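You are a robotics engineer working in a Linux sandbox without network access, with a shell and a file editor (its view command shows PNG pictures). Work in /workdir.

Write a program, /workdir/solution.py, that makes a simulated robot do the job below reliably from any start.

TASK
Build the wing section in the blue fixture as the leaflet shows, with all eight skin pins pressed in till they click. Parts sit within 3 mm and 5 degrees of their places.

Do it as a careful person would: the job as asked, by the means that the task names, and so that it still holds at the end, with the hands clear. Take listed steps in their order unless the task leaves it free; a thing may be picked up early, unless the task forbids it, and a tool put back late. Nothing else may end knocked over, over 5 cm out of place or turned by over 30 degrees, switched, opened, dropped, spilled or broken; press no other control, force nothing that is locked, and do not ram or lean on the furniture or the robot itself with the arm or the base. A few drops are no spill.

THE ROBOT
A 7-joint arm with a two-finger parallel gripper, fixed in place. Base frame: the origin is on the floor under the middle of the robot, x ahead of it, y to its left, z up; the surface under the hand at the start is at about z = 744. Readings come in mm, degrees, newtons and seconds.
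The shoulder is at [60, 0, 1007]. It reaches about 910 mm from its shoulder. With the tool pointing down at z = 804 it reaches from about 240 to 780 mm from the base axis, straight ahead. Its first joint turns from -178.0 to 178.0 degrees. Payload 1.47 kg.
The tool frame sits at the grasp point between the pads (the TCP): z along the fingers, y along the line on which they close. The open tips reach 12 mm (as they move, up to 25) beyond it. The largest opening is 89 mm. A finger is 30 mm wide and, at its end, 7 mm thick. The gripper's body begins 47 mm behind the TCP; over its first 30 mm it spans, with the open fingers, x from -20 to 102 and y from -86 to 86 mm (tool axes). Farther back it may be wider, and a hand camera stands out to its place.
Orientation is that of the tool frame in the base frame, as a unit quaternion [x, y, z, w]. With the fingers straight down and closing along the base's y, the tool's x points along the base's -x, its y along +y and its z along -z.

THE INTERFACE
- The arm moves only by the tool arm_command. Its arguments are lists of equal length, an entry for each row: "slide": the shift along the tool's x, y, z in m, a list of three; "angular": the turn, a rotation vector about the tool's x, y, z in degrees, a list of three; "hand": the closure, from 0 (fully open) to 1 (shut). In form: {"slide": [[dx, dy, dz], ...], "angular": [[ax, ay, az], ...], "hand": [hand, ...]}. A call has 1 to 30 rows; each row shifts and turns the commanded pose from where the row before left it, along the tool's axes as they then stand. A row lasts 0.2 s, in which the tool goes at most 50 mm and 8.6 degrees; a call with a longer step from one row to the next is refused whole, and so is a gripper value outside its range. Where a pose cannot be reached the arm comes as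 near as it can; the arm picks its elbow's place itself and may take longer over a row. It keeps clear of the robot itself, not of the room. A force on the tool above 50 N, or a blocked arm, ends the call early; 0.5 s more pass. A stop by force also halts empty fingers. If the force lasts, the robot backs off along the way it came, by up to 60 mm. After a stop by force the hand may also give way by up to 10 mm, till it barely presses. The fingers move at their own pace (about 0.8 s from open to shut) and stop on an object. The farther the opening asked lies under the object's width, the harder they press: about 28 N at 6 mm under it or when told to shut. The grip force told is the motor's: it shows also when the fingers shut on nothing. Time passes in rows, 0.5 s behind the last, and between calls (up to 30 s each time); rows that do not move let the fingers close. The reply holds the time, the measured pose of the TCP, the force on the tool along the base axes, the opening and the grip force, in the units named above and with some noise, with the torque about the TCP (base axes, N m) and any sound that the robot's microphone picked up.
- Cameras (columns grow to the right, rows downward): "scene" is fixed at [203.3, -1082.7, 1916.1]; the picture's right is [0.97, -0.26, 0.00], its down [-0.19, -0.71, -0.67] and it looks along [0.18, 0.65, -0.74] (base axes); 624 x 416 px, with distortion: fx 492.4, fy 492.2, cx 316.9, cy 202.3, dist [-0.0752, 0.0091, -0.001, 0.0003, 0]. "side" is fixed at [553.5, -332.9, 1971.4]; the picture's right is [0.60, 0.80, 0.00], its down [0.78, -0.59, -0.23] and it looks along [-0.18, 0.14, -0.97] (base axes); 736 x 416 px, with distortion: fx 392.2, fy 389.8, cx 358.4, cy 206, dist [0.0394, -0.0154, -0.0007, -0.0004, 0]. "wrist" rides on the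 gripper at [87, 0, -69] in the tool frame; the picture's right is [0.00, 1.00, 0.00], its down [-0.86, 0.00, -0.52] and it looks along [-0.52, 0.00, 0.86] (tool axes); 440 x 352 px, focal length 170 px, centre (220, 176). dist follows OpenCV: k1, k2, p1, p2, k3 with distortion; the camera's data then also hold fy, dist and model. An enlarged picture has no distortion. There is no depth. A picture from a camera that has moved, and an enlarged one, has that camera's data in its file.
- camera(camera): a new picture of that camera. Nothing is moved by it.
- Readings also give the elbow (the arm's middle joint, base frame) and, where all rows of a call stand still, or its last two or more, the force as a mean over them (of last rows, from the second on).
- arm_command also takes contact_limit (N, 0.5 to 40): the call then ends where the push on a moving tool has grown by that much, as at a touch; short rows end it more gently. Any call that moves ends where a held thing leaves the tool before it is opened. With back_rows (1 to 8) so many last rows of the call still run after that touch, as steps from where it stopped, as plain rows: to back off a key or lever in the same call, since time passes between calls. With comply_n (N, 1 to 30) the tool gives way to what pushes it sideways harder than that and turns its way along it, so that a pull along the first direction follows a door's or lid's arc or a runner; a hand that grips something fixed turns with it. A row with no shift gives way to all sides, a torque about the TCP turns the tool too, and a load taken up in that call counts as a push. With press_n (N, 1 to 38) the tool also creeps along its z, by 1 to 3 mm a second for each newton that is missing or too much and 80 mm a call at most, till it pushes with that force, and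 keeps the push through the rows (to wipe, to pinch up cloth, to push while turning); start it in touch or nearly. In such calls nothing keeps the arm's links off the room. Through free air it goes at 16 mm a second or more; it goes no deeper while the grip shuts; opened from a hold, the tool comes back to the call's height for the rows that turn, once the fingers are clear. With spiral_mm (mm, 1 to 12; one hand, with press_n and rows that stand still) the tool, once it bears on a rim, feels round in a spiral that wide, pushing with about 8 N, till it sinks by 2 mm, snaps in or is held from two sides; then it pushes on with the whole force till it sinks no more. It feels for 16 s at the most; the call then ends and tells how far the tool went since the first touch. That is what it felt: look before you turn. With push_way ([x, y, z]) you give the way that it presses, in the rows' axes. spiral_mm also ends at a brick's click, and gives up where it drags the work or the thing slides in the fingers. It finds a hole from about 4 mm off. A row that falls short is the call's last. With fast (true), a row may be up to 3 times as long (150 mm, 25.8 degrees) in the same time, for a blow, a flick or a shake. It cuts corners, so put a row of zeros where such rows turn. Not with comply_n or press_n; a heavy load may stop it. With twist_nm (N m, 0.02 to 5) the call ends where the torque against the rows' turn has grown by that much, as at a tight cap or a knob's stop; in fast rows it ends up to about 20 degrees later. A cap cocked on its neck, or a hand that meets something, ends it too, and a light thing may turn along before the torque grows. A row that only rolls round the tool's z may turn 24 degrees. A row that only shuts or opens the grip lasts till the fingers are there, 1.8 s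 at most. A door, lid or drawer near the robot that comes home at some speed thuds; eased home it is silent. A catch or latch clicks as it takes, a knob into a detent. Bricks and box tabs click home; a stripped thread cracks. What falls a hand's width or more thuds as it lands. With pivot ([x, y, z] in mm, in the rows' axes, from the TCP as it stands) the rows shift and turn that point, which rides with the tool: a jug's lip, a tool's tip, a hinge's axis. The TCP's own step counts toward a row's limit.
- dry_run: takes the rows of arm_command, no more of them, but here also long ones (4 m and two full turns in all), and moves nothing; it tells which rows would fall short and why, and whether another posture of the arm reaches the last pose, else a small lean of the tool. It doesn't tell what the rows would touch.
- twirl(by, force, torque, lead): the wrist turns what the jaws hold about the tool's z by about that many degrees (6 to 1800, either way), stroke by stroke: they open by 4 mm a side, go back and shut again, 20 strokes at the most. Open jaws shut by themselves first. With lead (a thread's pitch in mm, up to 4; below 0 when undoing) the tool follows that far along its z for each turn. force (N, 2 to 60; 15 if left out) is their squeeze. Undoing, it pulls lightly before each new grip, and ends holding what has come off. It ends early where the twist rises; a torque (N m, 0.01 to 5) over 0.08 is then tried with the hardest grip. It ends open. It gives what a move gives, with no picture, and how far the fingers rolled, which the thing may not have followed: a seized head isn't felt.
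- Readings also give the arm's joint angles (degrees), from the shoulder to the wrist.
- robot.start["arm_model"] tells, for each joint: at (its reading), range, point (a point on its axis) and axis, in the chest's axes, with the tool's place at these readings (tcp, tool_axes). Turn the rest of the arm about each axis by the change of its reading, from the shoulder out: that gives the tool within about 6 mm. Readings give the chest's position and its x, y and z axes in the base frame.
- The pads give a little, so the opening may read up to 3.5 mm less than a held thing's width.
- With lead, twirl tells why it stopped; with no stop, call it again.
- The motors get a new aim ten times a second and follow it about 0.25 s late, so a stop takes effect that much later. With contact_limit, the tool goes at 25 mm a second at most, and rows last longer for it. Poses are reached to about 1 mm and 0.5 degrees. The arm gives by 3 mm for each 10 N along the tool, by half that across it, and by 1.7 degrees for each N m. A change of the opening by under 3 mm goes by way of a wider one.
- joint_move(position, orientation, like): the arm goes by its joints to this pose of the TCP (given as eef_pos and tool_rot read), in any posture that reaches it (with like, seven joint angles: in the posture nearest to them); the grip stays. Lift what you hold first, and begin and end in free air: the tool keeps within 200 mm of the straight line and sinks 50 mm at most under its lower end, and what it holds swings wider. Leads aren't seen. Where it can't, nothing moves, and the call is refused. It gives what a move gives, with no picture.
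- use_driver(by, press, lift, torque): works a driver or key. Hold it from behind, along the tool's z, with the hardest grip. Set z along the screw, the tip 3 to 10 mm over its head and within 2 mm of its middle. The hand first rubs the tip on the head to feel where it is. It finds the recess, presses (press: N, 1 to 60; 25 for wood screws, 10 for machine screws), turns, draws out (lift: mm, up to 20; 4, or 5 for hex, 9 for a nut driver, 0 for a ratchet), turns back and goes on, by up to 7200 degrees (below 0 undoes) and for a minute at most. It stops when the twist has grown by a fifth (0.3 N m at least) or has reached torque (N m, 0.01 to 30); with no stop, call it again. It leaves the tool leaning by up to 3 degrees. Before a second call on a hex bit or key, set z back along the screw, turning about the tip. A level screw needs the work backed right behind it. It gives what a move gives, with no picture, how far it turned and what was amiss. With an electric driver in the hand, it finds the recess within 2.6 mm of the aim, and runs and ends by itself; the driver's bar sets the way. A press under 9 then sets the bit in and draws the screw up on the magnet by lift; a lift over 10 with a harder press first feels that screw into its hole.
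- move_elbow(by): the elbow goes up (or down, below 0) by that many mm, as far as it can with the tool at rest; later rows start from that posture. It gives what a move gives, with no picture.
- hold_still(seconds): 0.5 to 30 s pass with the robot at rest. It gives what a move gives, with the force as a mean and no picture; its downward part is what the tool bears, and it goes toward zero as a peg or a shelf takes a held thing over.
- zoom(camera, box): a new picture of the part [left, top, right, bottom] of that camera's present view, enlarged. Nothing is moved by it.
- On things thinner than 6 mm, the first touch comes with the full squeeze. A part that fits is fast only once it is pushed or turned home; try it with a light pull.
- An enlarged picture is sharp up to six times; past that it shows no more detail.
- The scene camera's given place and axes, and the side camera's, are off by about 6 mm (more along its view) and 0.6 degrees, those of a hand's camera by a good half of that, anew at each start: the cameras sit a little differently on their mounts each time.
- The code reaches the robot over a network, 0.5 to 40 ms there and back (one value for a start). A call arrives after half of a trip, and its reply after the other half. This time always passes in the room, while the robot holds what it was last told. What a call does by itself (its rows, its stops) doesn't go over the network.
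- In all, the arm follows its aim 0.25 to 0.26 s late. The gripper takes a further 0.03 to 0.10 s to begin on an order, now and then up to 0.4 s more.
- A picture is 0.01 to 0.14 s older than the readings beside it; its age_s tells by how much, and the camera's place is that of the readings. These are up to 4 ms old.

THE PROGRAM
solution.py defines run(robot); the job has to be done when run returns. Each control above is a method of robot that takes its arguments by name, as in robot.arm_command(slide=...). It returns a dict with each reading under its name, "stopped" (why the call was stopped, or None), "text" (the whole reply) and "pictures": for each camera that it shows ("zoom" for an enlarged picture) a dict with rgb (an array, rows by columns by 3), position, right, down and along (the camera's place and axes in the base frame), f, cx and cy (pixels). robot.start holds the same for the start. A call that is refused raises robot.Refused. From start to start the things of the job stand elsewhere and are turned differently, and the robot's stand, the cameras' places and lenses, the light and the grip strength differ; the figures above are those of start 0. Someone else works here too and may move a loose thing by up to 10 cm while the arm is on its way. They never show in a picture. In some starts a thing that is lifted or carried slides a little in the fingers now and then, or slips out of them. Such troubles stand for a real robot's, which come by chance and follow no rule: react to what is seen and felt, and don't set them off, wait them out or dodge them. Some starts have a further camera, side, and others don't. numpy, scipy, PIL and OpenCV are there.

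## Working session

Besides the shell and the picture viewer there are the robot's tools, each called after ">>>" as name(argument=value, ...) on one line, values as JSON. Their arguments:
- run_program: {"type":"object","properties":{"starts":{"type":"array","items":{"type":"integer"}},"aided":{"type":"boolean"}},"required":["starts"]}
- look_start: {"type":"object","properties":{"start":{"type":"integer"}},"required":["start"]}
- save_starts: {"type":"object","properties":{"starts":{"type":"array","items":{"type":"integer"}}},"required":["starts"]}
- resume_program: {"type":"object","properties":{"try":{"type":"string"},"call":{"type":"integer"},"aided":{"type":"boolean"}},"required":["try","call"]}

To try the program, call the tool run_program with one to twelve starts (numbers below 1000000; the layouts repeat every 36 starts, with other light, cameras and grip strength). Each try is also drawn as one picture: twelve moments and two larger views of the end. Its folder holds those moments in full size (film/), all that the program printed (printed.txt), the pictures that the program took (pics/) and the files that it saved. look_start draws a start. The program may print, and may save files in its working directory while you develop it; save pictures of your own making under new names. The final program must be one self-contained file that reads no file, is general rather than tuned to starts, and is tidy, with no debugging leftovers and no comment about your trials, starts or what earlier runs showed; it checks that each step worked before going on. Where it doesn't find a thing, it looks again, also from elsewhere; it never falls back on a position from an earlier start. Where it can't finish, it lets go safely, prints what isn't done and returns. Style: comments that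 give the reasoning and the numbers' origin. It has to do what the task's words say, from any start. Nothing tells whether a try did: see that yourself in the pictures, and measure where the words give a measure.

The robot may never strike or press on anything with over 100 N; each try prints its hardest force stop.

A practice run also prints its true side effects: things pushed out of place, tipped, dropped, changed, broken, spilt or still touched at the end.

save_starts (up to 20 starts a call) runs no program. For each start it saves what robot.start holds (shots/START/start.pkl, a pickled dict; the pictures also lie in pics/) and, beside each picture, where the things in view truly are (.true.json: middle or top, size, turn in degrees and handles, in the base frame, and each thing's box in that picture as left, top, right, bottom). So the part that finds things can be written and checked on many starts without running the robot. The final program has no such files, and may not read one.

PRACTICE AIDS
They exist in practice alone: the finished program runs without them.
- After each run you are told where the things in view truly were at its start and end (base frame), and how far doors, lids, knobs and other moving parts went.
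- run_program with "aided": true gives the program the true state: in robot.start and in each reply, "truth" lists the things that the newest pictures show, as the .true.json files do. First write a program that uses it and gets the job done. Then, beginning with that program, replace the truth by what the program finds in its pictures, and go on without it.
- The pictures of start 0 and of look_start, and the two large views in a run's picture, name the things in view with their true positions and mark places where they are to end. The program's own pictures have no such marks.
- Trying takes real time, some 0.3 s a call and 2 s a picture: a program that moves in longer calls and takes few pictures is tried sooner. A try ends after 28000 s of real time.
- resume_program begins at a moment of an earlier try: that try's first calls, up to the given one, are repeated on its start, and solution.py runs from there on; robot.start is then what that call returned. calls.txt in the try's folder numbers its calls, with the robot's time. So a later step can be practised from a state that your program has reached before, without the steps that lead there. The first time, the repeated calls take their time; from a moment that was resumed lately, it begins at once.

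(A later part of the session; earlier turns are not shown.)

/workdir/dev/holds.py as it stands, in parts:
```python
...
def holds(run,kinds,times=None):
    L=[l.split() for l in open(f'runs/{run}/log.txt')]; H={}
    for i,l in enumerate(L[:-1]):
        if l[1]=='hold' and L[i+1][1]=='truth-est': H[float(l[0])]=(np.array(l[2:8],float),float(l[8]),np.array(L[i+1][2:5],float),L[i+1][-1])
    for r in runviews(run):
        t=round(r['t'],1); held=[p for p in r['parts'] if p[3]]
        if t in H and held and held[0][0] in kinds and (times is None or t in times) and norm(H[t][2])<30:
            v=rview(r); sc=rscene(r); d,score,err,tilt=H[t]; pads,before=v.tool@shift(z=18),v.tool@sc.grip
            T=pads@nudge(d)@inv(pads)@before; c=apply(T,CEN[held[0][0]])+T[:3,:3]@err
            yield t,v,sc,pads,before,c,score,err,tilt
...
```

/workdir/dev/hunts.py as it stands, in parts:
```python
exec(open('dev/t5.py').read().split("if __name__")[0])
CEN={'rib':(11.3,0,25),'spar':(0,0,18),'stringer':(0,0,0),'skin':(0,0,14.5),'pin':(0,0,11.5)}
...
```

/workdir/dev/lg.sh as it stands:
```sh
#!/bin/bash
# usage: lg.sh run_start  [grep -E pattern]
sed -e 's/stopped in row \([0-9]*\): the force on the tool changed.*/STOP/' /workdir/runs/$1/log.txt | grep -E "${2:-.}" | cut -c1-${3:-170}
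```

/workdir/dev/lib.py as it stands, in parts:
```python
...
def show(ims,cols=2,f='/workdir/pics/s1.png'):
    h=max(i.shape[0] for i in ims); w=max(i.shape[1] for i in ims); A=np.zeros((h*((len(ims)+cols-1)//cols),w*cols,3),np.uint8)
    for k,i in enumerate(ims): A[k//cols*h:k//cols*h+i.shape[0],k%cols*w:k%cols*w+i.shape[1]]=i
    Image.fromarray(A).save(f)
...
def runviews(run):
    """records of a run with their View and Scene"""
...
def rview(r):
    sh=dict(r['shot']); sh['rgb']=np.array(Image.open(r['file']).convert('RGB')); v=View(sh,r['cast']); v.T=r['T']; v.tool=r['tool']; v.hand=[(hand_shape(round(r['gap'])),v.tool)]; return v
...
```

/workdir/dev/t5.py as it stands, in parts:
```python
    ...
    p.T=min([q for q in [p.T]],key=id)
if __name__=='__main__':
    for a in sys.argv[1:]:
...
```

>>> run_program(starts=[152,153,154,155,156,157,158,159,160,161,162,163], aided=true)

```text
start 152: the program ran to its end; ended at 449 s after 251 calls; force stops 0; side effects: none; picture: runs/016_start152/film.png
truly, at the start (base frame, mm): wing rib middle [402.0, 288.0, 773.0], turned -90.0 degrees; wing rib middle [402.0, 254.0, 773.0], turned -90.0 degrees; wing rib middle [402.0, 220.0, 773.0], turned -90.0 degrees; wing rib middle [402.0, 186.0, 773.0], turned -90.0 degrees; wing rib middle [402.0, 152.0, 773.0], turned -90.0 degrees; wing spar middle [444.0, -225.0, 758.0], turned -4.0 degrees; stringer middle [577.0, 332.0, 746.0], turned -3.0 degrees; wing spar middle [719.0, -468.0, 758.0], turned -88.0 degrees; stringer middle [391.0, 445.0, 746.0], turned 13.0 degrees; skin panel middle [389.0, -353.0, 754.0], turned -5.0 degrees; skin pin middle [274.0, -502.0, 771.0], turned 0.0 degrees; skin pin middle [310.0, -502.0, 771.0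], turned 0.0 degrees; skin pin middle [346.0, -502.0, 771.0], turned 0.0 degrees; skin pin middle [382.0, -502.0, 771.0], turned 0.0 degrees; skin pin middle [418.0, -502.0, 771.0], turned 0.0 degrees; skin pin middle [454.0, -502.0, 771.0], turned 0.0 degrees
truly, at the end (base frame, mm): wing rib middle [412.0, 51.0, 777.0], turned -90.0 degrees; wing rib middle [412.0, 3.0, 777.0], turned -90.0 degrees; wing rib middle [412.0, -45.0, 777.0], turned -90.0 degrees; wing rib middle [412.0, -93.0, 777.0], turned -90.0 degrees; wing rib middle [412.0, -141.0, 777.0], turned -90.0 degrees; wing spar middle [402.0, 328.0, 758.0], turned -2.0 degrees; stringer middle [577.0, 336.0, 746.0], turned -4.0 degrees; wing spar middle [460.0, -45.0, 784.0], turned 90.0 degrees; stringer middle [391.0, 445.0, 746.0], turned 13.0 degrees; skin panel middle [389.0, -353.0, 754.0], turned -5.0 degrees; skin pin middle [274.0, -502.0, 771.0], turned 0.0 degrees; skin pin middle [310.0, -502.0, 771.0], turned 0.0 degrees; skin pin middle [346.0, -502.0, 771.0], turned 0.0 degrees; skin pin middle [382.0, -502.0, 771.0], turned 0.0 degrees; skin pin middle [418.0, -502.0, 771.0], turned 0.0 degrees; skin pin middle [454.0, -502.0, 771.0], turned 0.0 degrees
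Trying again: the rib slipped out of the fingers
Trying again: the spar slipped out of the fingers
Stopping: there is no way to take the next spar
Not in place: 1 x spar, 2 x stringer, 1 x skin, 8 x pin

start 153: the program ran to its end; ended at 1135 s after 634 calls; force stops 0; side effects: none; picture: runs/016_start153/film.png
truly, at the start (base frame, mm): wing rib middle [452.0, 388.0, 773.0], turned -90.0 degrees; wing rib middle [452.0, 354.0, 773.0], turned -90.0 degrees; wing rib middle [452.0, 320.0, 773.0], turned -90.0 degrees; wing rib middle [452.0, 286.0, 773.0], turned -90.0 degrees; wing rib middle [452.0, 252.0, 773.0], turned -90.0 degrees; wing spar middle [463.0, -116.0, 758.0], turned 3.0 degrees; stringer middle [454.0, 539.0, 746.0], turned 2.0 degrees; wing spar middle [504.0, -166.0, 758.0], turned -1.0 degrees; stringer middle [465.0, 467.0, 746.0], turned -15.0 degrees; skin panel middle [482.0, -292.0, 754.0], turned 5.0 degrees; skin pin middle [324.0, -402.0, 771.0], turned 0.0 degrees; skin pin middle [360.0, -402.0, 771.0], turned 0.0 degrees; skin pin middle [396.0, -402.0, 771.0], turned 0.0 degrees; skin pin middle [432.0, -402.0, 771.0], turned 0.0 degrees; skin pin middle [468.0, -402.0, 771.0], turned 0.0 degrees; skin pin middle [504.0, -402.0, 771.0], turned 0.0 degrees
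truly, at the end (base frame, mm): wing rib middle [462.0, 151.0, 777.0], turned -90.0 degrees; wing rib middle [462.0, 103.0, 777.0], turned -90.0 degrees; wing rib middle [462.0, 55.0, 777.0], turned -90.0 degrees; wing rib middle [462.0, 7.0, 777.0], turned -90.0 degrees; wing rib middle [462.0, -41.0, 777.0], turned -90.0 degrees; wing spar middle [390.0, 55.0, 784.0], turned 90.0 degrees; stringer middle [470.0, 55.0, 796.0], turned 90.0 degrees; wing spar middle [510.0, 55.0, 784.0], turned -90.0 degrees; stringer middle [430.0, 54.0, 796.0], turned 90.0 degrees; skin panel middle [450.0, 55.0, 817.0], turned 90.0 degrees; skin pin middle [390.0, -17.0, 817.0], turned 45.0 degrees; skin pin middle [510.0, -17.0, 817.0], turned 45.0 degrees; skin pin middle [510.0, 31.0, 817.0], turned -72.0 degrees; skin pin middle [390.0, 127.0, 817.0], turned 45.0 degrees; skin pin middle [510.0, 127.0, 817.0], turned -75.0 degrees; skin pin middle [510.0, 79.0, 817.0], turned 45.0 degrees
Trying again: the spar slipped out of the fingers
Trying again: the pin slipped out of the fingers
Trying again: the pin slipped out of the fingers
Trying again: the pin slipped out of the fingers
The wing section is built and all eight pins are home.

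start 154: the program ran to its end; ended at 374 s after 210 calls; force stops 0; side effects: none; picture: runs/016_start154/film.png
truly, at the start (base frame, mm): wing rib middle [452.0, 438.0, 773.0], turned -90.0 degrees; wing rib middle [452.0, 404.0, 773.0], turned -90.0 degrees; wing rib middle [452.0, 370.0, 773.0], turned -90.0 degrees; wing rib middle [452.0, 336.0, 773.0], turned -90.0 degrees; wing rib middle [452.0, 302.0, 773.0], turned -90.0 degrees; wing spar middle [423.0, -96.0, 758.0], turned 1.0 degrees; stringer middle [487.0, 521.0, 746.0], turned 3.0 degrees; wing spar middle [600.0, 15.0, 758.0], turned -91.0 degrees; stringer middle [476.0, 635.0, 746.0], turned -174.0 degrees; skin panel middle [422.0, -242.0, 754.0], turned -1.0 degrees; skin pin middle [324.0, -352.0, 771.0], turned 0.0 degrees; skin pin middle [360.0, -352.0, 771.0], turned 0.0 degrees; skin pin middle [396.0, -352.0, 771.0], turned 0.0 degrees; skin pin middle [432.0, -352.0, 771.0], turned 0.0 degrees; skin pin middle [468.0, -352.0, 771.0], turned 0.0 degrees; skin pin middle [504.0, -352.0, 771.0], turned 0.0 degrees
truly, at the end (base frame, mm): wing rib middle [463.0, 201.0, 777.0], turned -90.0 degrees; wing rib middle [463.0, 153.0, 777.0], turned -90.0 degrees; wing rib middle [463.0, 105.0, 777.0], turned -90.0 degrees; wing rib middle [463.0, 57.0, 777.0], turned -90.0 degrees; wing rib middle [463.0, 9.0, 777.0], turned -90.0 degrees; wing spar middle [451.0, 477.0, 758.0], turned 0.0 degrees; stringer middle [487.0, 521.0, 746.0], turned 3.0 degrees; wing spar middle [511.0, 105.0, 784.0], turned -90.0 degrees; stringer middle [476.0, 635.0, 746.0], turned -174.0 degrees; skin panel middle [422.0, -242.0, 754.0], turned -1.0 degrees; skin pin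 middle [324.0, -352.0, 771.0], turned 0.0 degrees; skin pin middle [360.0, -352.0, 771.0], turned 0.0 degrees; skin pin middle [396.0, -352.0, 771.0], turned 0.0 degrees; skin pin middle [432.0, -352.0, 771.0], turned 0.0 degrees; skin pin middle [468.0, -352.0, 771.0], turned 0.0 degrees; skin pin middle [504.0, -352.0, 771.0], turned 0.0 degrees
Trying again: the spar slipped out of the fingers
Stopping: there is no way to take the next spar
Not in place: 1 x spar, 2 x stringer, 1 x skin, 8 x pin

start 155: the program ran to its end; ended at 1001 s after 603 calls; force stops 0; side effects: none; picture: runs/016_start155/film.png
truly, at the start (base frame, mm): wing rib middle [187.0, 524.0, 773.0], turned -45.0 degrees; wing rib middle [211.0, 500.0, 773.0], turned -45.0 degrees; wing rib middle [235.0, 475.0, 773.0], turned -45.0 degrees; wing rib middle [259.0, 451.0, 773.0], turned -45.0 degrees; wing rib middle [283.0, 427.0, 773.0], turned -45.0 degrees; wing spar middle [563.0, 181.0, 758.0], turned 51.0 degrees; stringer middle [84.0, 606.0, 746.0], turned -135.0 degrees; wing spar middle [558.0, 98.0, 758.0], turned 43.0 degrees; stringer middle [202.0, 655.0, 746.0], turned 52.0 degrees; skin panel middle [664.0, 47.0, 754.0], turned 41.0 degrees; skin pin middle [655.0, -126.0, 771.0], turned 45.0 degrees; skin pin middle [680.0, -101.0, 771.0], turned 45.0 degrees; skin pin middle [706.0, -75.0, 771.0], turned 45.0 degrees; skin pin middle [731.0, -50.0, 771.0], turned 45.0 degrees; skin pin middle [757.0, -24.0, 771.0], turned 45.0 degrees; skin pin middle [782.0, 1.0, 771.0], turned 45.0 degrees
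truly, at the end (base frame, mm): wing rib middle [362.0, 363.0, 777.0], turned -45.0 degrees; wing rib middle [396.0, 329.0, 777.0], turned -45.0 degrees; wing rib middle [430.0, 295.0, 777.0], turned -45.0 degrees; wing rib middle [463.0, 261.0, 777.0], turned -45.0 degrees; wing rib middle [497.0, 227.0, 777.0], turned -45.0 degrees; wing spar middle [378.0, 244.0, 784.0], turned -45.0 degrees; stringer middle [407.0, 272.0, 796.0], turned 135.0 degrees; wing spar middle [464.0, 328.0, 784.0], turned -45.0 degrees; stringer middle [435.0, 300.0, 796.0], turned -45.0 degrees; skin panel middle [421.0, 286.0, 817.0], turned -45.0 degrees; skin pin middle [481.0, 312.0, 817.0], turned 90.0 degrees; skin pin middle [361.0, 261.0, 817.0], turned 42.0 degrees; skin pin middle [447.0, 346.0, 817.0], turned 44.0 degrees; skin pin middle [327.0, 295.0, 817.0], turned -29.0 degrees; skin pin middle [413.0, 379.0, 817.0], turned 45.0 degrees; skin pin middle [395.0, 227.0, 817.0], turned 119.0 degrees
Trying again: the spar slipped out of the fingers
Trying again: the pin slipped out of the fingers
Trying again: the pin slipped out of the fingers
The wing section is built and all eight pins are home.

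start 156: the program ran to its end; ended at 378 s after 193 calls; force stops 0; side effects: none; picture: runs/016_start156/film.png
truly, at the start (base frame, mm): wing rib middle [116.0, 594.0, 773.0], turned -45.0 degrees; wing rib middle [140.0, 570.0, 773.0], turned -45.0 degrees; wing rib middle [165.0, 546.0, 773.0], turned -45.0 degrees; wing rib middle [189.0, 522.0, 773.0], turned -45.0 degrees; wing rib middle [213.0, 498.0, 773.0], turned -45.0 degrees; wing spar middle [497.0, 253.0, 758.0], turned 37.0 degrees; stringer middle [91.0, 645.0, 746.0], turned 50.0 degrees; wing spar middle [489.0, 173.0, 758.0], turned 43.0 degrees; stringer middle [-5.0, 668.0, 746.0], turned -152.0 degrees; skin panel middle [627.0, 123.0, 754.0], turned 47.0 degrees; skin pin middle [584.0, -55.0, 771.0], turned 45.0 degrees; skin pin middle [610.0, -30.0, 771.0], turned 45.0 degrees; skin pin middle [635.0, -4.0, 771.0], turned 45.0 degrees; skin pin middle [660.0, 21.0, 771.0], turned 45.0 degrees; skin pin middle [686.0, 47.0, 771.0], turned 45.0 degrees; skin pin middle [711.0, 72.0, 771.0], turned 45.0 degrees
truly, at the end (base frame, mm): wing rib middle [291.0, 434.0, 777.0], turned -45.0 degrees; wing rib middle [325.0, 400.0, 777.0], turned -45.0 degrees; wing rib middle [359.0, 366.0, 777.0], turned -45.0 degrees; wing rib middle [393.0, 332.0, 777.0], turned -45.0 degrees; wing rib middle [427.0, 298.0, 777.0], turned -45.0 degrees; wing spar middle [543.0, 306.0, 758.0], turned 65.0 degrees; stringer middle [91.0, 645.0, 746.0], turned 50.0 degrees; wing spar middle [393.0, 400.0, 784.0], turned -45.0 degrees; stringer middle [-5.0, 668.0, 746.0], turned -152.0 degrees; skin panel middle [627.0, 123.0, 754.0], turned 47.0 degrees; skin pin middle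 [584.0, -55.0, 771.0], turned 45.0 degrees; skin pin middle [610.0, -30.0, 771.0], turned 45.0 degrees; skin pin middle [635.0, -4.0, 771.0], turned 45.0 degrees; skin pin middle [660.0, 21.0, 771.0], turned 45.0 degrees; skin pin middle [686.0, 47.0, 771.0], turned 45.0 degrees; skin pin middle [711.0, 72.0, 771.0], turned 45.0 degrees
Trying again: the spar slipped out of the fingers
Stopping: there is no way to take the next spar
Not in place: 1 x spar, 2 x stringer, 1 x skin, 8 x pin

start 157: the program ran to its end; ended at 850 s after 385 calls; force stops 0; side effects: none; picture: runs/016_start157/film.png
truly, at the start (base frame, mm): wing rib middle [502.0, 438.0, 773.0], turned -90.0 degrees; wing rib middle [502.0, 404.0, 773.0], turned -90.0 degrees; wing rib middle [502.0, 370.0, 773.0], turned -90.0 degrees; wing rib middle [502.0, 336.0, 773.0], turned -90.0 degrees; wing rib middle [502.0, 302.0, 773.0], turned -90.0 degrees; wing spar middle [560.0, -74.0, 758.0], turned 12.0 degrees; stringer middle [486.0, 484.0, 746.0], turned 0.0 degrees; wing spar middle [500.0, -129.0, 758.0], turned 0.0 degrees; stringer middle [438.0, 565.0, 746.0], turned 154.0 degrees; skin panel middle [522.0, -239.0, 754.0], turned 4.0 degrees; skin pin middle [374.0, -352.0, 771.0], turned 0.0 degrees; skin pin middle [410.0, -352.0, 771.0], turned 0.0 degrees; skin pin middle [446.0, -352.0, 771.0], turned 0.0 degrees; skin pin middle [482.0, -352.0, 771.0], turned 0.0 degrees; skin pin middle [518.0, -352.0, 771.0], turned 0.0 degrees; skin pin middle [554.0, -352.0, 771.0], turned 0.0 degrees
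truly, at the end (base frame, mm): wing rib middle [513.0, 153.0, 777.0], turned -90.0 degrees; wing rib middle [513.0, 201.0, 777.0], turned -90.0 degrees; wing rib middle [513.0, 105.0, 777.0], turned -90.0 degrees; wing rib middle [513.0, 57.0, 777.0], turned -90.0 degrees; wing rib middle [512.0, 9.0, 777.0], turned -90.0 degrees; wing spar middle [504.0, 489.0, 747.0], turned -2.0 degrees; stringer middle [488.0, 519.0, 746.0], turned -3.0 degrees; wing spar middle [560.0, 105.0, 784.0], turned 90.0 degrees; stringer middle [438.0, 573.0, 746.0], turned 158.0 degrees; skin panel middle [522.0, -239.0, 754.0], turned 4.0 degrees; skin pin middle [374.0, -352.0, 771.0], turned 0.0 degrees; skin pin middle [410.0, -352.0, 771.0], turned 0.0 degrees; skin pin middle [446.0, -352.0, 771.0], turned 0.0 degrees; skin pin middle [482.0, -352.0, 771.0], turned 0.0 degrees; skin pin middle [518.0, -352.0, 771.0], turned 0.0 degrees; skin pin middle [554.0, -352.0, 771.0], turned 0.0 degrees
Trying again: the rib slipped out of the fingers
Trying again: the spar slipped out of the fingers
Trying again: the spar slipped out of the fingers
Trying again: the fingers met something on the way down to a spar
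Trying again: the fingers met something on the way down to a spar
Trying again: the fingers met something on the way down to a spar
Trying again: the fingers met something on the way down to a spar
Stopping: there is no way to take the next spar
Not in place: 1 x spar, 2 x stringer, 1 x skin, 8 x pin

start 158: the program ran to its end; ended at 404 s after 197 calls; force stops 0; side effects: none; picture: runs/016_start158/film.png
truly, at the start (base frame, mm): wing rib middle [185.0, 593.0, 773.0], turned -45.0 degrees; wing rib middle [211.0, 570.0, 773.0], turned -45.0 degrees; wing rib middle [235.0, 546.0, 773.0], turned -45.0 degrees; wing rib middle [259.0, 522.0, 773.0], turned -45.0 degrees; wing rib middle [283.0, 498.0, 773.0], turned -45.0 degrees; wing spar middle [524.0, 224.0, 758.0], turned -141.0 degrees; stringer middle [130.0, 613.0, 746.0], turned 49.0 degrees; wing spar middle [600.0, 226.0, 758.0], turned 43.0 degrees; stringer middle [111.0, 700.0, 746.0], turned 63.0 degrees; skin panel middle [673.0, 120.0, 754.0], turned 52.0 degrees; skin pin middle [655.0, -55.0, 771.0], turned 45.0 degrees; skin pin middle [680.0, -30.0, 771.0], turned 45.0 degrees; skin pin middle [706.0, -4.0, 771.0], turned 45.0 degrees; skin pin middle [731.0, 21.0, 771.0], turned 45.0 degrees; skin pin middle [757.0, 47.0, 771.0], turned 45.0 degrees; skin pin middle [782.0, 72.0, 771.0], turned 45.0 degrees
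truly, at the end (base frame, mm): wing rib middle [396.0, 400.0, 777.0], turned -45.0 degrees; wing rib middle [429.0, 366.0, 777.0], turned -45.0 degrees; wing rib middle [464.0, 332.0, 777.0], turned -45.0 degrees; wing rib middle [497.0, 298.0, 777.0], turned -45.0 degrees; wing rib middle [304.0, 483.0, 757.0], turned 135.0 degrees; wing spar middle [524.0, 224.0, 758.0], turned -141.0 degrees; stringer middle [130.0, 613.0, 746.0], turned 49.0 degrees; wing spar middle [600.0, 226.0, 758.0], turned 43.0 degrees; stringer middle [111.0, 700.0, 746.0], turned 63.0 degrees; skin panel middle [673.0, 120.0, 754.0], turned 52.0 degrees; skin pin middle [655.0, -55.0, 771.0], turned 45.0 degrees; skin pin middle [680.0, -30.0, 771.0], turned 45.0 degrees; skin pin middle [706.0, -4.0, 771.0], turned 45.0 degrees; skin pin middle [731.0, 21.0, 771.0], turned 45.0 degrees; skin pin middle [757.0, 47.0, 771.0], turned 45.0 degrees; skin pin middle [782.0, 72.0, 771.0], turned 45.0 degrees
Trying again: the rib slipped out of the fingers
Stopping: there is no way to take the next rib
Not in place: 1 x rib, 2 x spar, 2 x stringer, 1 x skin, 8 x pin

start 159: the program ran to its end; ended at 985 s after 572 calls; force stops 0; side effects: none; picture: runs/016_start159/film.png
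truly, at the start (base frame, mm): wing rib middle [452.0, 338.0, 773.0], turned -90.0 degrees; wing rib middle [452.0, 304.0, 773.0], turned -90.0 degrees; wing rib middle [452.0, 270.0, 773.0], turned -90.0 degrees; wing rib middle [452.0, 236.0, 773.0], turned -90.0 degrees; wing rib middle [452.0, 202.0, 773.0], turned -90.0 degrees; wing spar middle [432.0, -177.0, 758.0], turned -1.0 degrees; stringer middle [495.0, 412.0, 746.0], turned 17.0 degrees; wing spar middle [480.0, -239.0, 758.0], turned -6.0 degrees; stringer middle [477.0, 516.0, 746.0], turned -159.0 degrees; skin panel middle [439.0, -358.0, 754.0], turned 0.0 degrees; skin pin middle [324.0, -452.0, 771.0], turned 0.0 degrees; skin pin middle [360.0, -452.0, 771.0], turned 0.0 degrees; skin pin middle [396.0, -452.0, 771.0], turned 0.0 degrees; skin pin middle [432.0, -452.0, 771.0], turned 0.0 degrees; skin pin middle [468.0, -452.0, 771.0], turned 0.0 degrees; skin pin middle [504.0, -452.0, 771.0], turned 0.0 degrees
truly, at the end (base frame, mm): wing rib middle [462.0, 101.0, 777.0], turned -90.0 degrees; wing rib middle [462.0, 53.0, 777.0], turned -90.0 degrees; wing rib middle [462.0, 5.0, 777.0], turned -90.0 degrees; wing rib middle [462.0, -43.0, 777.0], turned -90.0 degrees; wing rib middle [462.0, -91.0, 777.0], turned -90.0 degrees; wing spar middle [390.0, 5.0, 784.0], turned 90.0 degrees; stringer middle [470.0, 5.0, 796.0], turned 90.0 degrees; wing spar middle [510.0, 5.0, 784.0], turned 90.0 degrees; stringer middle [429.0, 6.0, 796.0], turned -90.0 degrees; skin panel middle [450.0, 5.0, 817.0], turned 90.0 degrees; skin pin middle [510.0, -67.0, 817.0], turned 45.0 degrees; skin pin middle [390.0, -19.0, 817.0], turned 45.0 degrees; skin pin middle [510.0, -19.0, 817.0],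 turned 45.0 degrees; skin pin middle [390.0, 29.0, 817.0], turned -116.0 degrees; skin pin middle [542.0, 32.0, 761.0], turned 115.0 degrees; skin pin middle [510.0, 77.0, 817.0], turned 76.0 degrees
Trying again: the pin slipped out of the fingers
Trying again: the pin slipped out of the fingers
Trying again: the pin slipped out of the fingers
Stopping: there is no way to take the next pin
Not in place: 1 x pin

start 160: the program ran to its end; ended at 1176 s after 667 calls; force stops 0; side effects: none; picture: runs/016_start160/film.png
truly, at the start (base frame, mm): wing rib middle [452.0, 238.0, 773.0], turned -90.0 degrees; wing rib middle [452.0, 204.0, 773.0], turned -90.0 degrees; wing rib middle [452.0, 170.0, 773.0], turned -90.0 degrees; wing rib middle [452.0, 136.0, 773.0], turned -90.0 degrees; wing rib middle [452.0, 102.0, 773.0], turned -90.0 degrees; wing spar middle [402.0, -273.0, 758.0], turned -10.0 degrees; stringer middle [519.0, 303.0, 746.0], turned -10.0 degrees; wing spar middle [394.0, -331.0, 758.0], turned 3.0 degrees; stringer middle [461.0, 400.0, 746.0], turned 159.0 degrees; skin panel middle [483.0, -441.0, 754.0], turned 4.0 degrees; skin pin middle [324.0, -552.0, 771.0], turned 0.0 degrees; skin pin middle [360.0, -552.0, 771.0], turned 0.0 degrees; skin pin middle [396.0, -552.0, 771.0], turned 0.0 degrees; skin pin middle [432.0, -552.0, 771.0], turned 0.0 degrees; skin pin middle [468.0, -552.0, 771.0], turned 0.0 degrees; skin pin middle [504.0, -552.0, 771.0], turned 0.0 degrees
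truly, at the end (base frame, mm): wing rib middle [463.0, 1.0, 777.0], turned -90.0 degrees; wing rib middle [463.0, -47.0, 777.0], turned -90.0 degrees; wing rib middle [463.0, -95.0, 777.0], turned -90.0 degrees; wing rib middle [463.0, -143.0, 777.0], turned -90.0 degrees; wing rib middle [463.0, -191.0, 777.0], turned -90.0 degrees; wing spar middle [390.0, -95.0, 784.0], turned -90.0 degrees; stringer middle [470.0, -94.0, 796.0], turned -90.0 degrees; wing spar middle [510.0, -95.0, 784.0], turned -90.0 degrees; stringer middle [430.0, -94.0, 796.0], turned 90.0 degrees; skin panel middle [450.0, -94.0, 817.0], turned -90.0 degrees; skin pin middle [510.0, -119.0, 817.0], turned 45.0 degrees; skin pin middle [390.0, -71.0, 817.0], turned 45.0 degrees; skin pin middle [510.0, -71.0, 817.0], turned -45.0 degrees; skin pin middle [390.0, -23.0, 817.0], turned 166.0 degrees; skin pin middle [510.0, -23.0, 817.0], turned 44.0 degrees; skin pin middle [390.0, -119.0, 817.0], turned 45.0 degrees
Trying again: the spar slipped out of the fingers
Trying again: the pin slipped out of the fingers
Trying again: the pin slipped out of the fingers
Trying again: the pin slipped out of the fingers
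The wing section is built and all eight pins are home.

start 161: the program ran to its end; ended at 391 s after 184 calls; force stops 0; side effects: none; picture: runs/016_start161/film.png
truly, at the start (base frame, mm): wing rib middle [223.0, 559.0, 773.0], turned -45.0 degrees; wing rib middle [247.0, 535.0, 773.0], turned -45.0 degrees; wing rib middle [271.0, 511.0, 773.0], turned -45.0 degrees; wing rib middle [295.0, 487.0, 773.0], turned -45.0 degrees; wing rib middle [319.0, 463.0, 773.0], turned -45.0 degrees; wing spar middle [604.0, 193.0, 758.0], turned 43.0 degrees; stringer middle [114.0, 706.0, 746.0], turned 34.0 degrees; wing spar middle [622.0, 156.0, 758.0], turned 45.0 degrees; stringer middle [202.0, 620.0, 746.0], turned 33.0 degrees; skin panel middle [711.0, 101.0, 754.0], turned -139.0 degrees; skin pin middle [690.0, -91.0, 771.0], turned 45.0 degrees; skin pin middle [716.0, -65.0, 771.0], turned 45.0 degrees; skin pin middle [741.0, -40.0, 771.0], turned 45.0 degrees; skin pin middle [767.0, -14.0, 771.0], turned 45.0 degrees; skin pin middle [792.0, 11.0, 771.0], turned 45.0 degrees; skin pin middle [817.0, 37.0, 771.0], turned 45.0 degrees
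truly, at the end (base frame, mm): wing rib middle [397.0, 398.0, 777.0], turned -45.0 degrees; wing rib middle [431.0, 364.0, 777.0], turned -45.0 degrees; wing rib middle [465.0, 331.0, 777.0], turned -45.0 degrees; wing rib middle [499.0, 297.0, 777.0], turned -45.0 degrees; wing rib middle [533.0, 263.0, 777.0], turned -45.0 degrees; wing spar middle [629.0, 173.0, 755.0], turned 43.0 degrees; stringer middle [114.0, 706.0, 746.0], turned 34.0 degrees; wing spar middle [638.0, 139.0, 749.0], turned 43.0 degrees; stringer middle [202.0, 620.0, 746.0], turned 33.0 degrees; skin panel middle [711.0, 101.0, 754.0], turned -139.0 degrees; skin pin middle [690.0, -91.0, 771.0], turned 45.0 degrees; skin pin middle [716.0, -65.0, 771.0], turned 45.0 degrees; skin pin middle [741.0, -40.0, 771.0], turned 45.0 degrees; skin pin middle [767.0, -14.0, 771.0], turned 45.0 degrees; skin pin middle [792.0, 11.0, 771.0], turned 45.0 degrees; skin pin middle [817.0, 37.0, 771.0], turned 45.0 degrees
Trying again: the spar slipped out of the fingers
Trying again: a spar is not where it was
Stopping: there is no way to take the next spar
Not in place: 2 x spar, 2 x stringer, 1 x skin, 8 x pin

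start 162: the program ran to its end; ended at 1178 s after 664 calls; force stops 0; side effects: none; picture: runs/016_start162/film.png
truly, at the start (base frame, mm): wing rib middle [402.0, 338.0, 773.0], turned -90.0 degrees; wing rib middle [402.0, 304.0, 773.0], turned -90.0 degrees; wing rib middle [402.0, 270.0, 773.0], turned -90.0 degrees; wing rib middle [402.0, 236.0, 773.0], turned -90.0 degrees; wing rib middle [402.0, 202.0, 773.0], turned -90.0 degrees; wing spar middle [368.0, -171.0, 758.0], turned 7.0 degrees; stringer middle [446.0, 402.0, 746.0], turned -4.0 degrees; wing spar middle [418.0, -240.0, 758.0], turned 0.0 degrees; stringer middle [504.0, 478.0, 746.0], turned -19.0 degrees; skin panel middle [404.0, -351.0, 754.0], turned -3.0 degrees; skin pin middle [274.0, -452.0, 771.0], turned 0.0 degrees; skin pin middle [310.0, -452.0, 771.0], turned 0.0 degrees; skin pin middle [346.0, -452.0, 771.0], turned 0.0 degrees; skin pin middle [382.0, -452.0, 771.0], turned 0.0 degrees; skin pin middle [418.0, -452.0, 771.0], turned 0.0 degrees; skin pin middle [454.0, -452.0, 771.0], turned 0.0 degrees
truly, at the end (base frame, mm): wing rib middle [412.0, 101.0, 777.0], turned -90.0 degrees; wing rib middle [412.0, 53.0, 777.0], turned -90.0 degrees; wing rib middle [412.0, 5.0, 777.0], turned -90.0 degrees; wing rib middle [413.0, -43.0, 777.0], turned -90.0 degrees; wing rib middle [413.0, -91.0, 777.0], turned -90.0 degrees; wing spar middle [460.0, 5.0, 784.0], turned -90.0 degrees; stringer middle [420.0, 5.0, 796.0], turned 90.0 degrees; wing spar middle [340.0, 5.0, 784.0], turned 90.0 degrees; stringer middle [380.0, 5.0, 796.0], turned 90.0 degrees; skin panel middle [400.0, 5.0, 817.0], turned 90.0 degrees; skin pin middle [340.0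, -67.0, 817.0], turned 45.0 degrees; skin pin middle [461.0, -67.0, 817.0], turned 45.0 degrees; skin pin middle [340.0, -19.0, 817.0], turned 45.0 degrees; skin pin middle [460.0, -19.0, 817.0], turned 38.0 degrees; skin pin middle [340.0, 29.0, 817.0], turned 45.0 degrees; skin pin middle [460.0, 29.0, 817.0], turned 135.0 degrees
Trying again: the spar slipped out of the fingers
Trying again: the pin slipped out of the fingers
Trying again: the pin slipped out of the fingers
Trying again: the pin slipped out of the fingers
The wing section is built and all eight pins are home.

start 163: the program ran to its end; ended at 399 s after 236 calls; force stops 0; side effects: none; picture: runs/016_start163/film.png
truly, at the start (base frame, mm): wing rib middle [452.0, 388.0, 773.0], turned -90.0 degrees; wing rib middle [452.0, 354.0, 773.0], turned -90.0 degrees; wing rib middle [452.0, 320.0, 773.0], turned -90.0 degrees; wing rib middle [452.0, 286.0, 773.0], turned -90.0 degrees; wing rib middle [454.0, 252.0, 773.0], turned -90.0 degrees; wing spar middle [509.0, -113.0, 758.0], turned 3.0 degrees; stringer middle [506.0, 425.0, 746.0], turned 0.0 degrees; wing spar middle [472.0, -166.0, 758.0], turned -3.0 degrees; stringer middle [462.0, 525.0, 746.0], turned -7.0 degrees; skin panel middle [432.0, -289.0, 754.0], turned -5.0 degrees; skin pin middle [324.0, -402.0, 771.0], turned 0.0 degrees; skin pin middle [360.0, -402.0, 771.0], turned 0.0 degrees; skin pin middle [396.0, -402.0, 771.0], turned 0.0 degrees; skin pin middle [432.0, -402.0, 771.0], turned 0.0 degrees; skin pin middle [468.0, -402.0, 771.0], turned 0.0 degrees; skin pin middle [504.0, -402.0, 771.0], turned 0.0 degrees
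truly, at the end (base frame, mm): wing rib middle [463.0, 151.0, 777.0], turned -90.0 degrees; wing rib middle [463.0, 103.0, 777.0], turned -90.0 degrees; wing rib middle [463.0, 55.0, 777.0], turned -90.0 degrees; wing rib middle [463.0, 7.0, 777.0], turned -90.0 degrees; wing rib middle [463.0, -41.0, 777.0], turned -90.0 degrees; wing spar middle [511.0, 55.0, 784.0], turned 90.0 degrees; stringer middle [507.0, 448.0, 746.0], turned -1.0 degrees; wing spar middle [450.0, 425.0, 753.0], turned -1.0 degrees; stringer middle [462.0, 525.0, 746.0], turned -7.0 degrees; skin panel middle [462.0, -285.0, 754.0], turned -5.0 degrees; skin pin middle [324.0, -402.0, 771.0], turned 0.0 degrees; skin pin middle [360.0, -402.0, 771.0], turned 0.0 degrees; skin pin middle [396.0, -402.0, 771.0], turned 0.0 degrees; skin pin middle [432.0, -402.0, 771.0], turned 0.0 degrees; skin pin middle [468.0, -402.0, 771.0], turned 0.0 degrees; skin pin middle [504.0, -402.0, 771.0], turned 0.0 degrees
Trying again: the spar slipped out of the fingers
Trying again: the fingers shut to 0.0 mm, not on the spar
Stopping: there is no way to take the next spar
Not in place: 1 x spar, 2 x stringer, 1 x skin, 8 x pin
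```

```bash
cd /workdir; export OMP_NUM_THREADS=1 OPENBLAS_NUM_THREADS=1; for s in 152 154 156 157 158 161 163; do echo "== $s"; dev/lg.sh 016_start$s "DROP|hunt|SETBACK|ASIDE|STAND|plan spar" 140 | tail -n 9 | cut -c1-140; done; cat > dev/last.py <<'E'
exec(open('dev/t5.py').read().split("if __name__")[0])
ims=[]
for a in sys.argv[1:]:
    run,t=(a.split(':')+[None])[:2]
    if t is None: t=[l.split()[0] for l in open(f'runs/{run}/log.txt') if l.split()[1]=='hunt'][-1]
    R=runviews(run); k=max(j for j in range(len(R)) if R[j]['t']<=float(t)+.06)
    for r in (R[k-3],R[k-1]):
        im=np.ascontiguousarray(rview(r).rgb.astype(np.uint8)); cv2.putText(im,run[-3:],(2,16),0,.6,(255,0,255),2); ims.append(im)
show(ims,4)
E
python3 dev/last.py 016_start{152,154,156,157,158,161,163,159}
```

```text
== 152
164.4 SETBACK the rib slipped out of the fingers
199.7 hunt rib -7.25 332.97 -3.85 0. 0. 1  0.84
245.5 plan spar 44. -180. -12  grip -24. -0. 35  z 0. 0. -1  w 14 roll 0 slant 0 open 28 cost 0.49
262.6 DROP spar lift 45. -181. 86  
264.4 SETBACK the spar slipped out of the fingers
300.2 hunt spar 49.63 -182.62 -4.95 -0.11 -0.99 -0. 0.84
300.2 ASIDE spar 50. -183. -5  grip 0. 18. 18  z 0. -1. 0  w 36 roll 0 slant 0 open 50 cost 0.13 carry -0. 371. 16  
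392.9 hunt spar 1.52 373.01 24. -0. -0. -1  0.74
392.9 plan spar 318. -423. -12  grip 30. 0. 41  z -0.3 -0. -1. w 14 roll 12 slant 19 open 43 cost 5.91
== 154
188.1 plan spar -26. -201. -12  grip 24. 0. 35  z 0. -0. -1  w 14 roll 0 slant 0 open 28 cost 0.44
204.9 DROP spar travel -9. -178. 87  
207.0 SETBACK the spar slipped out of the fingers
243.5 hunt spar 5.13 -202.71 -4.95 0.06 -1. -0. 0.87
243.5 ASIDE spar 5. -203. -5  grip -0. -18. 18  z 0. 1. 0  w 36 roll 0 slant 0 open 50 cost 0.10 carry 0. 371. 17  
325.6 hunt spar 0.46 371.64 24. 0. 0. -1  0.74
325.6 plan spar 150. -90. -12  grip 24. 0. 44  z 0. -0. -1  w 14 roll 0 slant 0 open 24 cost 2.19
== 156
190.2 plan spar 30. -177. -12  grip 24. 0. 35  z 0. -0. -1  w 14 roll 0 slant 0 open 28 cost 0.41
208.6 DROP spar travel 42. -132. 85  
210.8 SETBACK the spar slipped out of the fingers
261.5 hunt spar 100.72 -172.43 24. -0. 0. -1  0.83
261.5 plan spar -32. -228. -12  grip -24. -0. 35  z 0. 0. -1  w 14 roll 0 slant 0 open 28 cost 1.15
358.1 hunt spar 100.83 -172.46 24. 0. 0. -1  0.85
== 157
606.2 ASIDE spar 3. 366. -5  grip -24. -18. 18  z 0. 1. -0  w 36 roll 0 slant 0 open 46 cost 4.76 carry -0. 371. 16  
634.8 SETBACK the fingers met something on the way down to a spar
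683.8 hunt spar 3.45 366.14 -4.95 0.04 1. 0. 0.71
683.8 ASIDE spar 3. 366. -5  grip -48. -18. 18  z 0. 1. -0  w 36 roll 0 slant 0 open 46 cost 4.77 carry -0. 159. 16  
715.5 SETBACK the fingers met something on the way down to a spar
765.9 hunt spar 4.64 402.54 -4.95 -0.04 -1. 0. 0.78
765.9 ASIDE spar 5. 403. -5  grip 24. -18. 18  z 0. 1. 0  w 36 roll 0 slant 0 open 46 cost 7.76 carry -0. 371. 16  
794.1 SETBACK the fingers met something on the way down to a spar
830.7 hunt spar 4.46 402.43 -4.95 -0.04 -1. -0. 0.79
== 158
52.8 SETBACK the rib slipped out of the fingers
86.1 hunt rib -5.4 191.96 20.72 0.57 -0.57 -0.6 0.87
162.0 hunt rib -5.54 191.71 20.45 0.57 -0.57 -0.6 0.84
249.0 hunt rib -5.67 191.69 20.54 0.57 -0.57 -0.6 0.84
319.6 hunt rib -5.54 191.6 20.5 0.57 -0.57 -0.6 0.83
392.1 hunt rib -5.64 191.75 20.52 0.57 -0.57 -0.6 0.84
== 161
185.4 plan spar 14. -195. -12  grip 24. 0. 35  z 0. -0. -1  w 14 roll 0 slant 0 open 24 cost 0.97
202.8 DROP spar lift 14. -196. 85  
204.9 SETBACK the spar slipped out of the fingers
256.1 hunt spar 16.93 -242.47 11.56 -0.59 0.65 -0.48 0.79
256.1 plan spar -0. -234. -12  grip 24. 0. 45  z 0. -0. -1  w 14 roll 12 slant 12 open 43 cost 4.86
282.7 SETBACK a spar is not where it was
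331.2 hunt spar 0.1 -243.59 -4.95 0.65 -0.76 -0. 0.66
363.6 hunt spar 0.16 -244.1 -4.95 0.65 -0.76 0. 0.65
== 163
196.3 DROP spar lift 24. -219. 85  
198.4 SETBACK the spar slipped out of the fingers
234.1 hunt spar 34.6 -214.75 -4.95 -0.16 -0.99 0. 0.89
234.1 ASIDE spar 35. -215. -5  grip -0. -18. 18  z 0. 1. 0  w 36 roll 0 slant 0 open 50 cost 0.07 carry -0. 372. 16  
300.2 hunt spar 0.15 373.73 6.12 0. -0.93 0.38 0.86
300.2 plan spar 0. 374. 6  grip -24. -0. 35  z 0. 0. -1  w 14 roll 40 slant 28 open 71 cost 11.23
323.6 SETBACK the fingers shut to 0.0 mm, not on the spar
358.0 hunt spar 0.93 386.64 7.01 -0.01 -0.94 -0.33 0.86
358.0 plan spar 59. -168. -12  grip 24. 0. 44  z 0. -0. -1  w 14 roll 0 slant 0 open 28 cost 1.34
```

View /workdir/pics/s1.png

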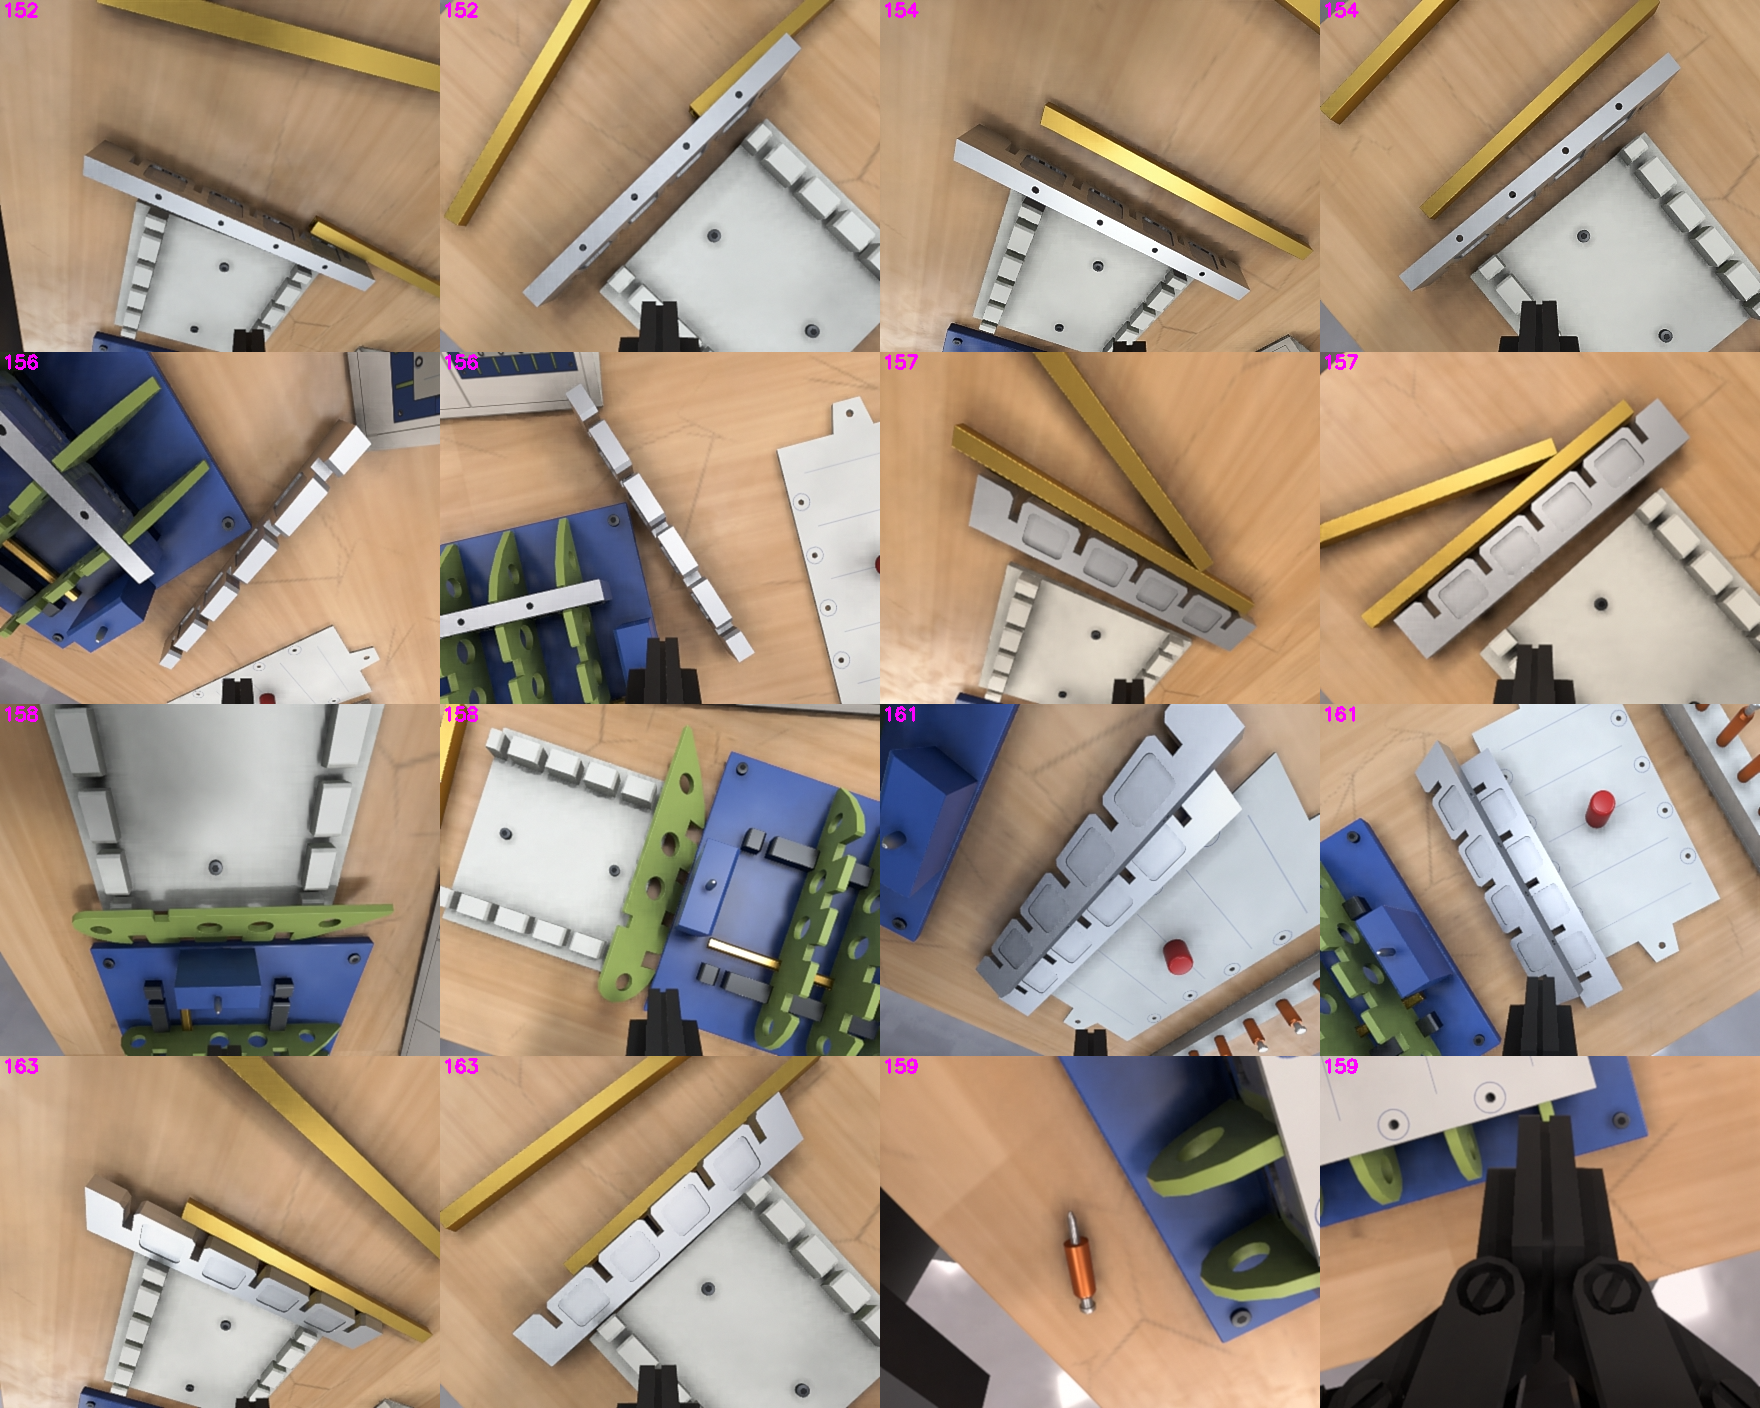

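```bash
cd /workdir; export OMP_NUM_THREADS=1 OPENBLAS_NUM_THREADS=1; for s in 153 155 160 162 157; do dev/lg.sh 016_start$s "hunt spar|ASIDE spar|plan spar.*roll [1-9]" 140 | head -5| cut -c1-140; echo; done; dev/lg.sh 016_start159 "DROP|hunt" 140; grep -n "def locate" -A52 src/50_scene.py | tail -24
```

```text
255.0 hunt spar 169.28 -204.25 -4.95 -0.73 0.68 -0. 0.84
255.0 ASIDE spar 169. -204. -5  grip 24. -18. 18  z 0. 1. -0  w 36 roll 0 slant 0 open 46 cost 1.79 carry 0. 371. 17  
336.6 hunt spar 1.07 369.71 -12. 0. -0. 1  0.87

242.8 hunt spar 55.72 -28.01 51.44 0. 0.01 1. 0.81

246.4 hunt spar -49.5 -252.09 -3.32 -0.06 -1. 0.06 0.85
246.4 ASIDE spar -50. -252. -3  grip -0. -18. 18  z 0. 1. 0  w 36 roll 0 slant 4 open 50 cost 0.68 carry -0. 371. 17  
315.6 hunt spar 0.26 371.19 -12. 0. 0. 1  0.84

258.8 hunt spar 16.72 -196.22 -4.95 0.35 -0.94 -0. 0.85
258.8 ASIDE spar 17. -196. -5  grip -24. 18. 18  z 0. -1. 0  w 36 roll 0 slant 0 open 43 cost 2.77 carry -0. 371. 17  
354.5 hunt spar -1.13 369.02 -12. 0. -0. 1  0.84

366.6 hunt spar -16.64 -44.55 57.88 0.96 -0.28 -0.02 0.83
366.6 ASIDE spar -17. -45. 58  grip -0. -18. 18  z 0. 1. 0  w 36 roll 0 slant 1 open 50 cost 0.47 carry -0. 371. 16  
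449.5 hunt spar -0.03 371.66 -6.36 -0. -0.65 0.76 0.90
449.5 plan spar -0. 372. -6  grip -24. -0. 45  z 0. 0. -1  w 14 roll 12 slant 29 open 43 cost 6.55
525.0 hunt spar 3.06 365.87 -4.95 0.04 1. 0. 0.71

391.5 DROP pin glide 56. -335. 32  
435.1 hunt pin 51.7 -324.59 -6.05 -0.43 0.9 0. 0.69
532.4 DROP pin glide 19. -434. 30  
598.9 hunt pin 80.69 26.89 12.25 0.97 0.04 -0.22 0.66
680.7 DROP pin travel -49. -4. 120  
723.5 hunt pin -37.51 -2.27 62.65 0.77 0.11 0.63 0.75
816.4 hunt pin -142.7 -57.95 -6.05 -0.44 -0.9 -0. 0.78
274-            if max(score for score, _ in found) > 0.85:
275-                break
276-        best, T = max(found, key=lambda pair: pair[0])
277-        if kind is SPAR and best < 0.85:  # over white things its ends don't show by their colour
278-            found += [tried(T @ shift(along) @ pose(kind.middle)) for along in range(-60, 61, 6)]
279-            best, T = max(found, key=lambda pair: pair[0])
280-        # Of the poses that look the same, name the one whose top points up most. Lying flat is likeliest.
281-        T = max((T @ turn("xyz"[kind.axis], roll) for roll in kind.rolls), key=lambda S: S[2, 2] - (kind is PIN) * S[2, 0])
282-        flat = self.laid_flat(kind, T)
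283-        flat, score = self.measure(part, flat, pose(apply(flat, kind.middle)), views, (5, 5, 1, 0.1, 0.1, 3))
284-        devlog('   flat', score, best)  #DEV
285-        if score > best - 0.04 and norm(offset(flat, self.laid_flat(kind, flat))) < 2.5 and abs(flat[2, kind.axis]) < 0.1:
286-            return self.laid_flat(kind, flat), score
287-        return T, best
288-
289-    def laid_flat(self, kind, T):
290-        """The nearest pose in which the part lies flat on the bench."""
291-        up = np.eye(3)[np.argmax(abs(T[2, :3]))]
292-        axis = np.cross(up * np.sign(T[2, :3] @ up), T[2, :3])
293-        flat = T @ pose(kind.middle) @ nudge(np.r_[0, 0, 0, unit(axis) * np.degrees(np.arcsin(norm(axis)))]) @ pose(-kind.middle)
294-        return shift(z=self.bench[2, 3] - apply(flat, kind.shape.points)[:, 2].min()) @ flat
295-
296-    def on_bench(self, points, margin):
297-        x, y, _ = apply(inv(self.bench), points).T
```

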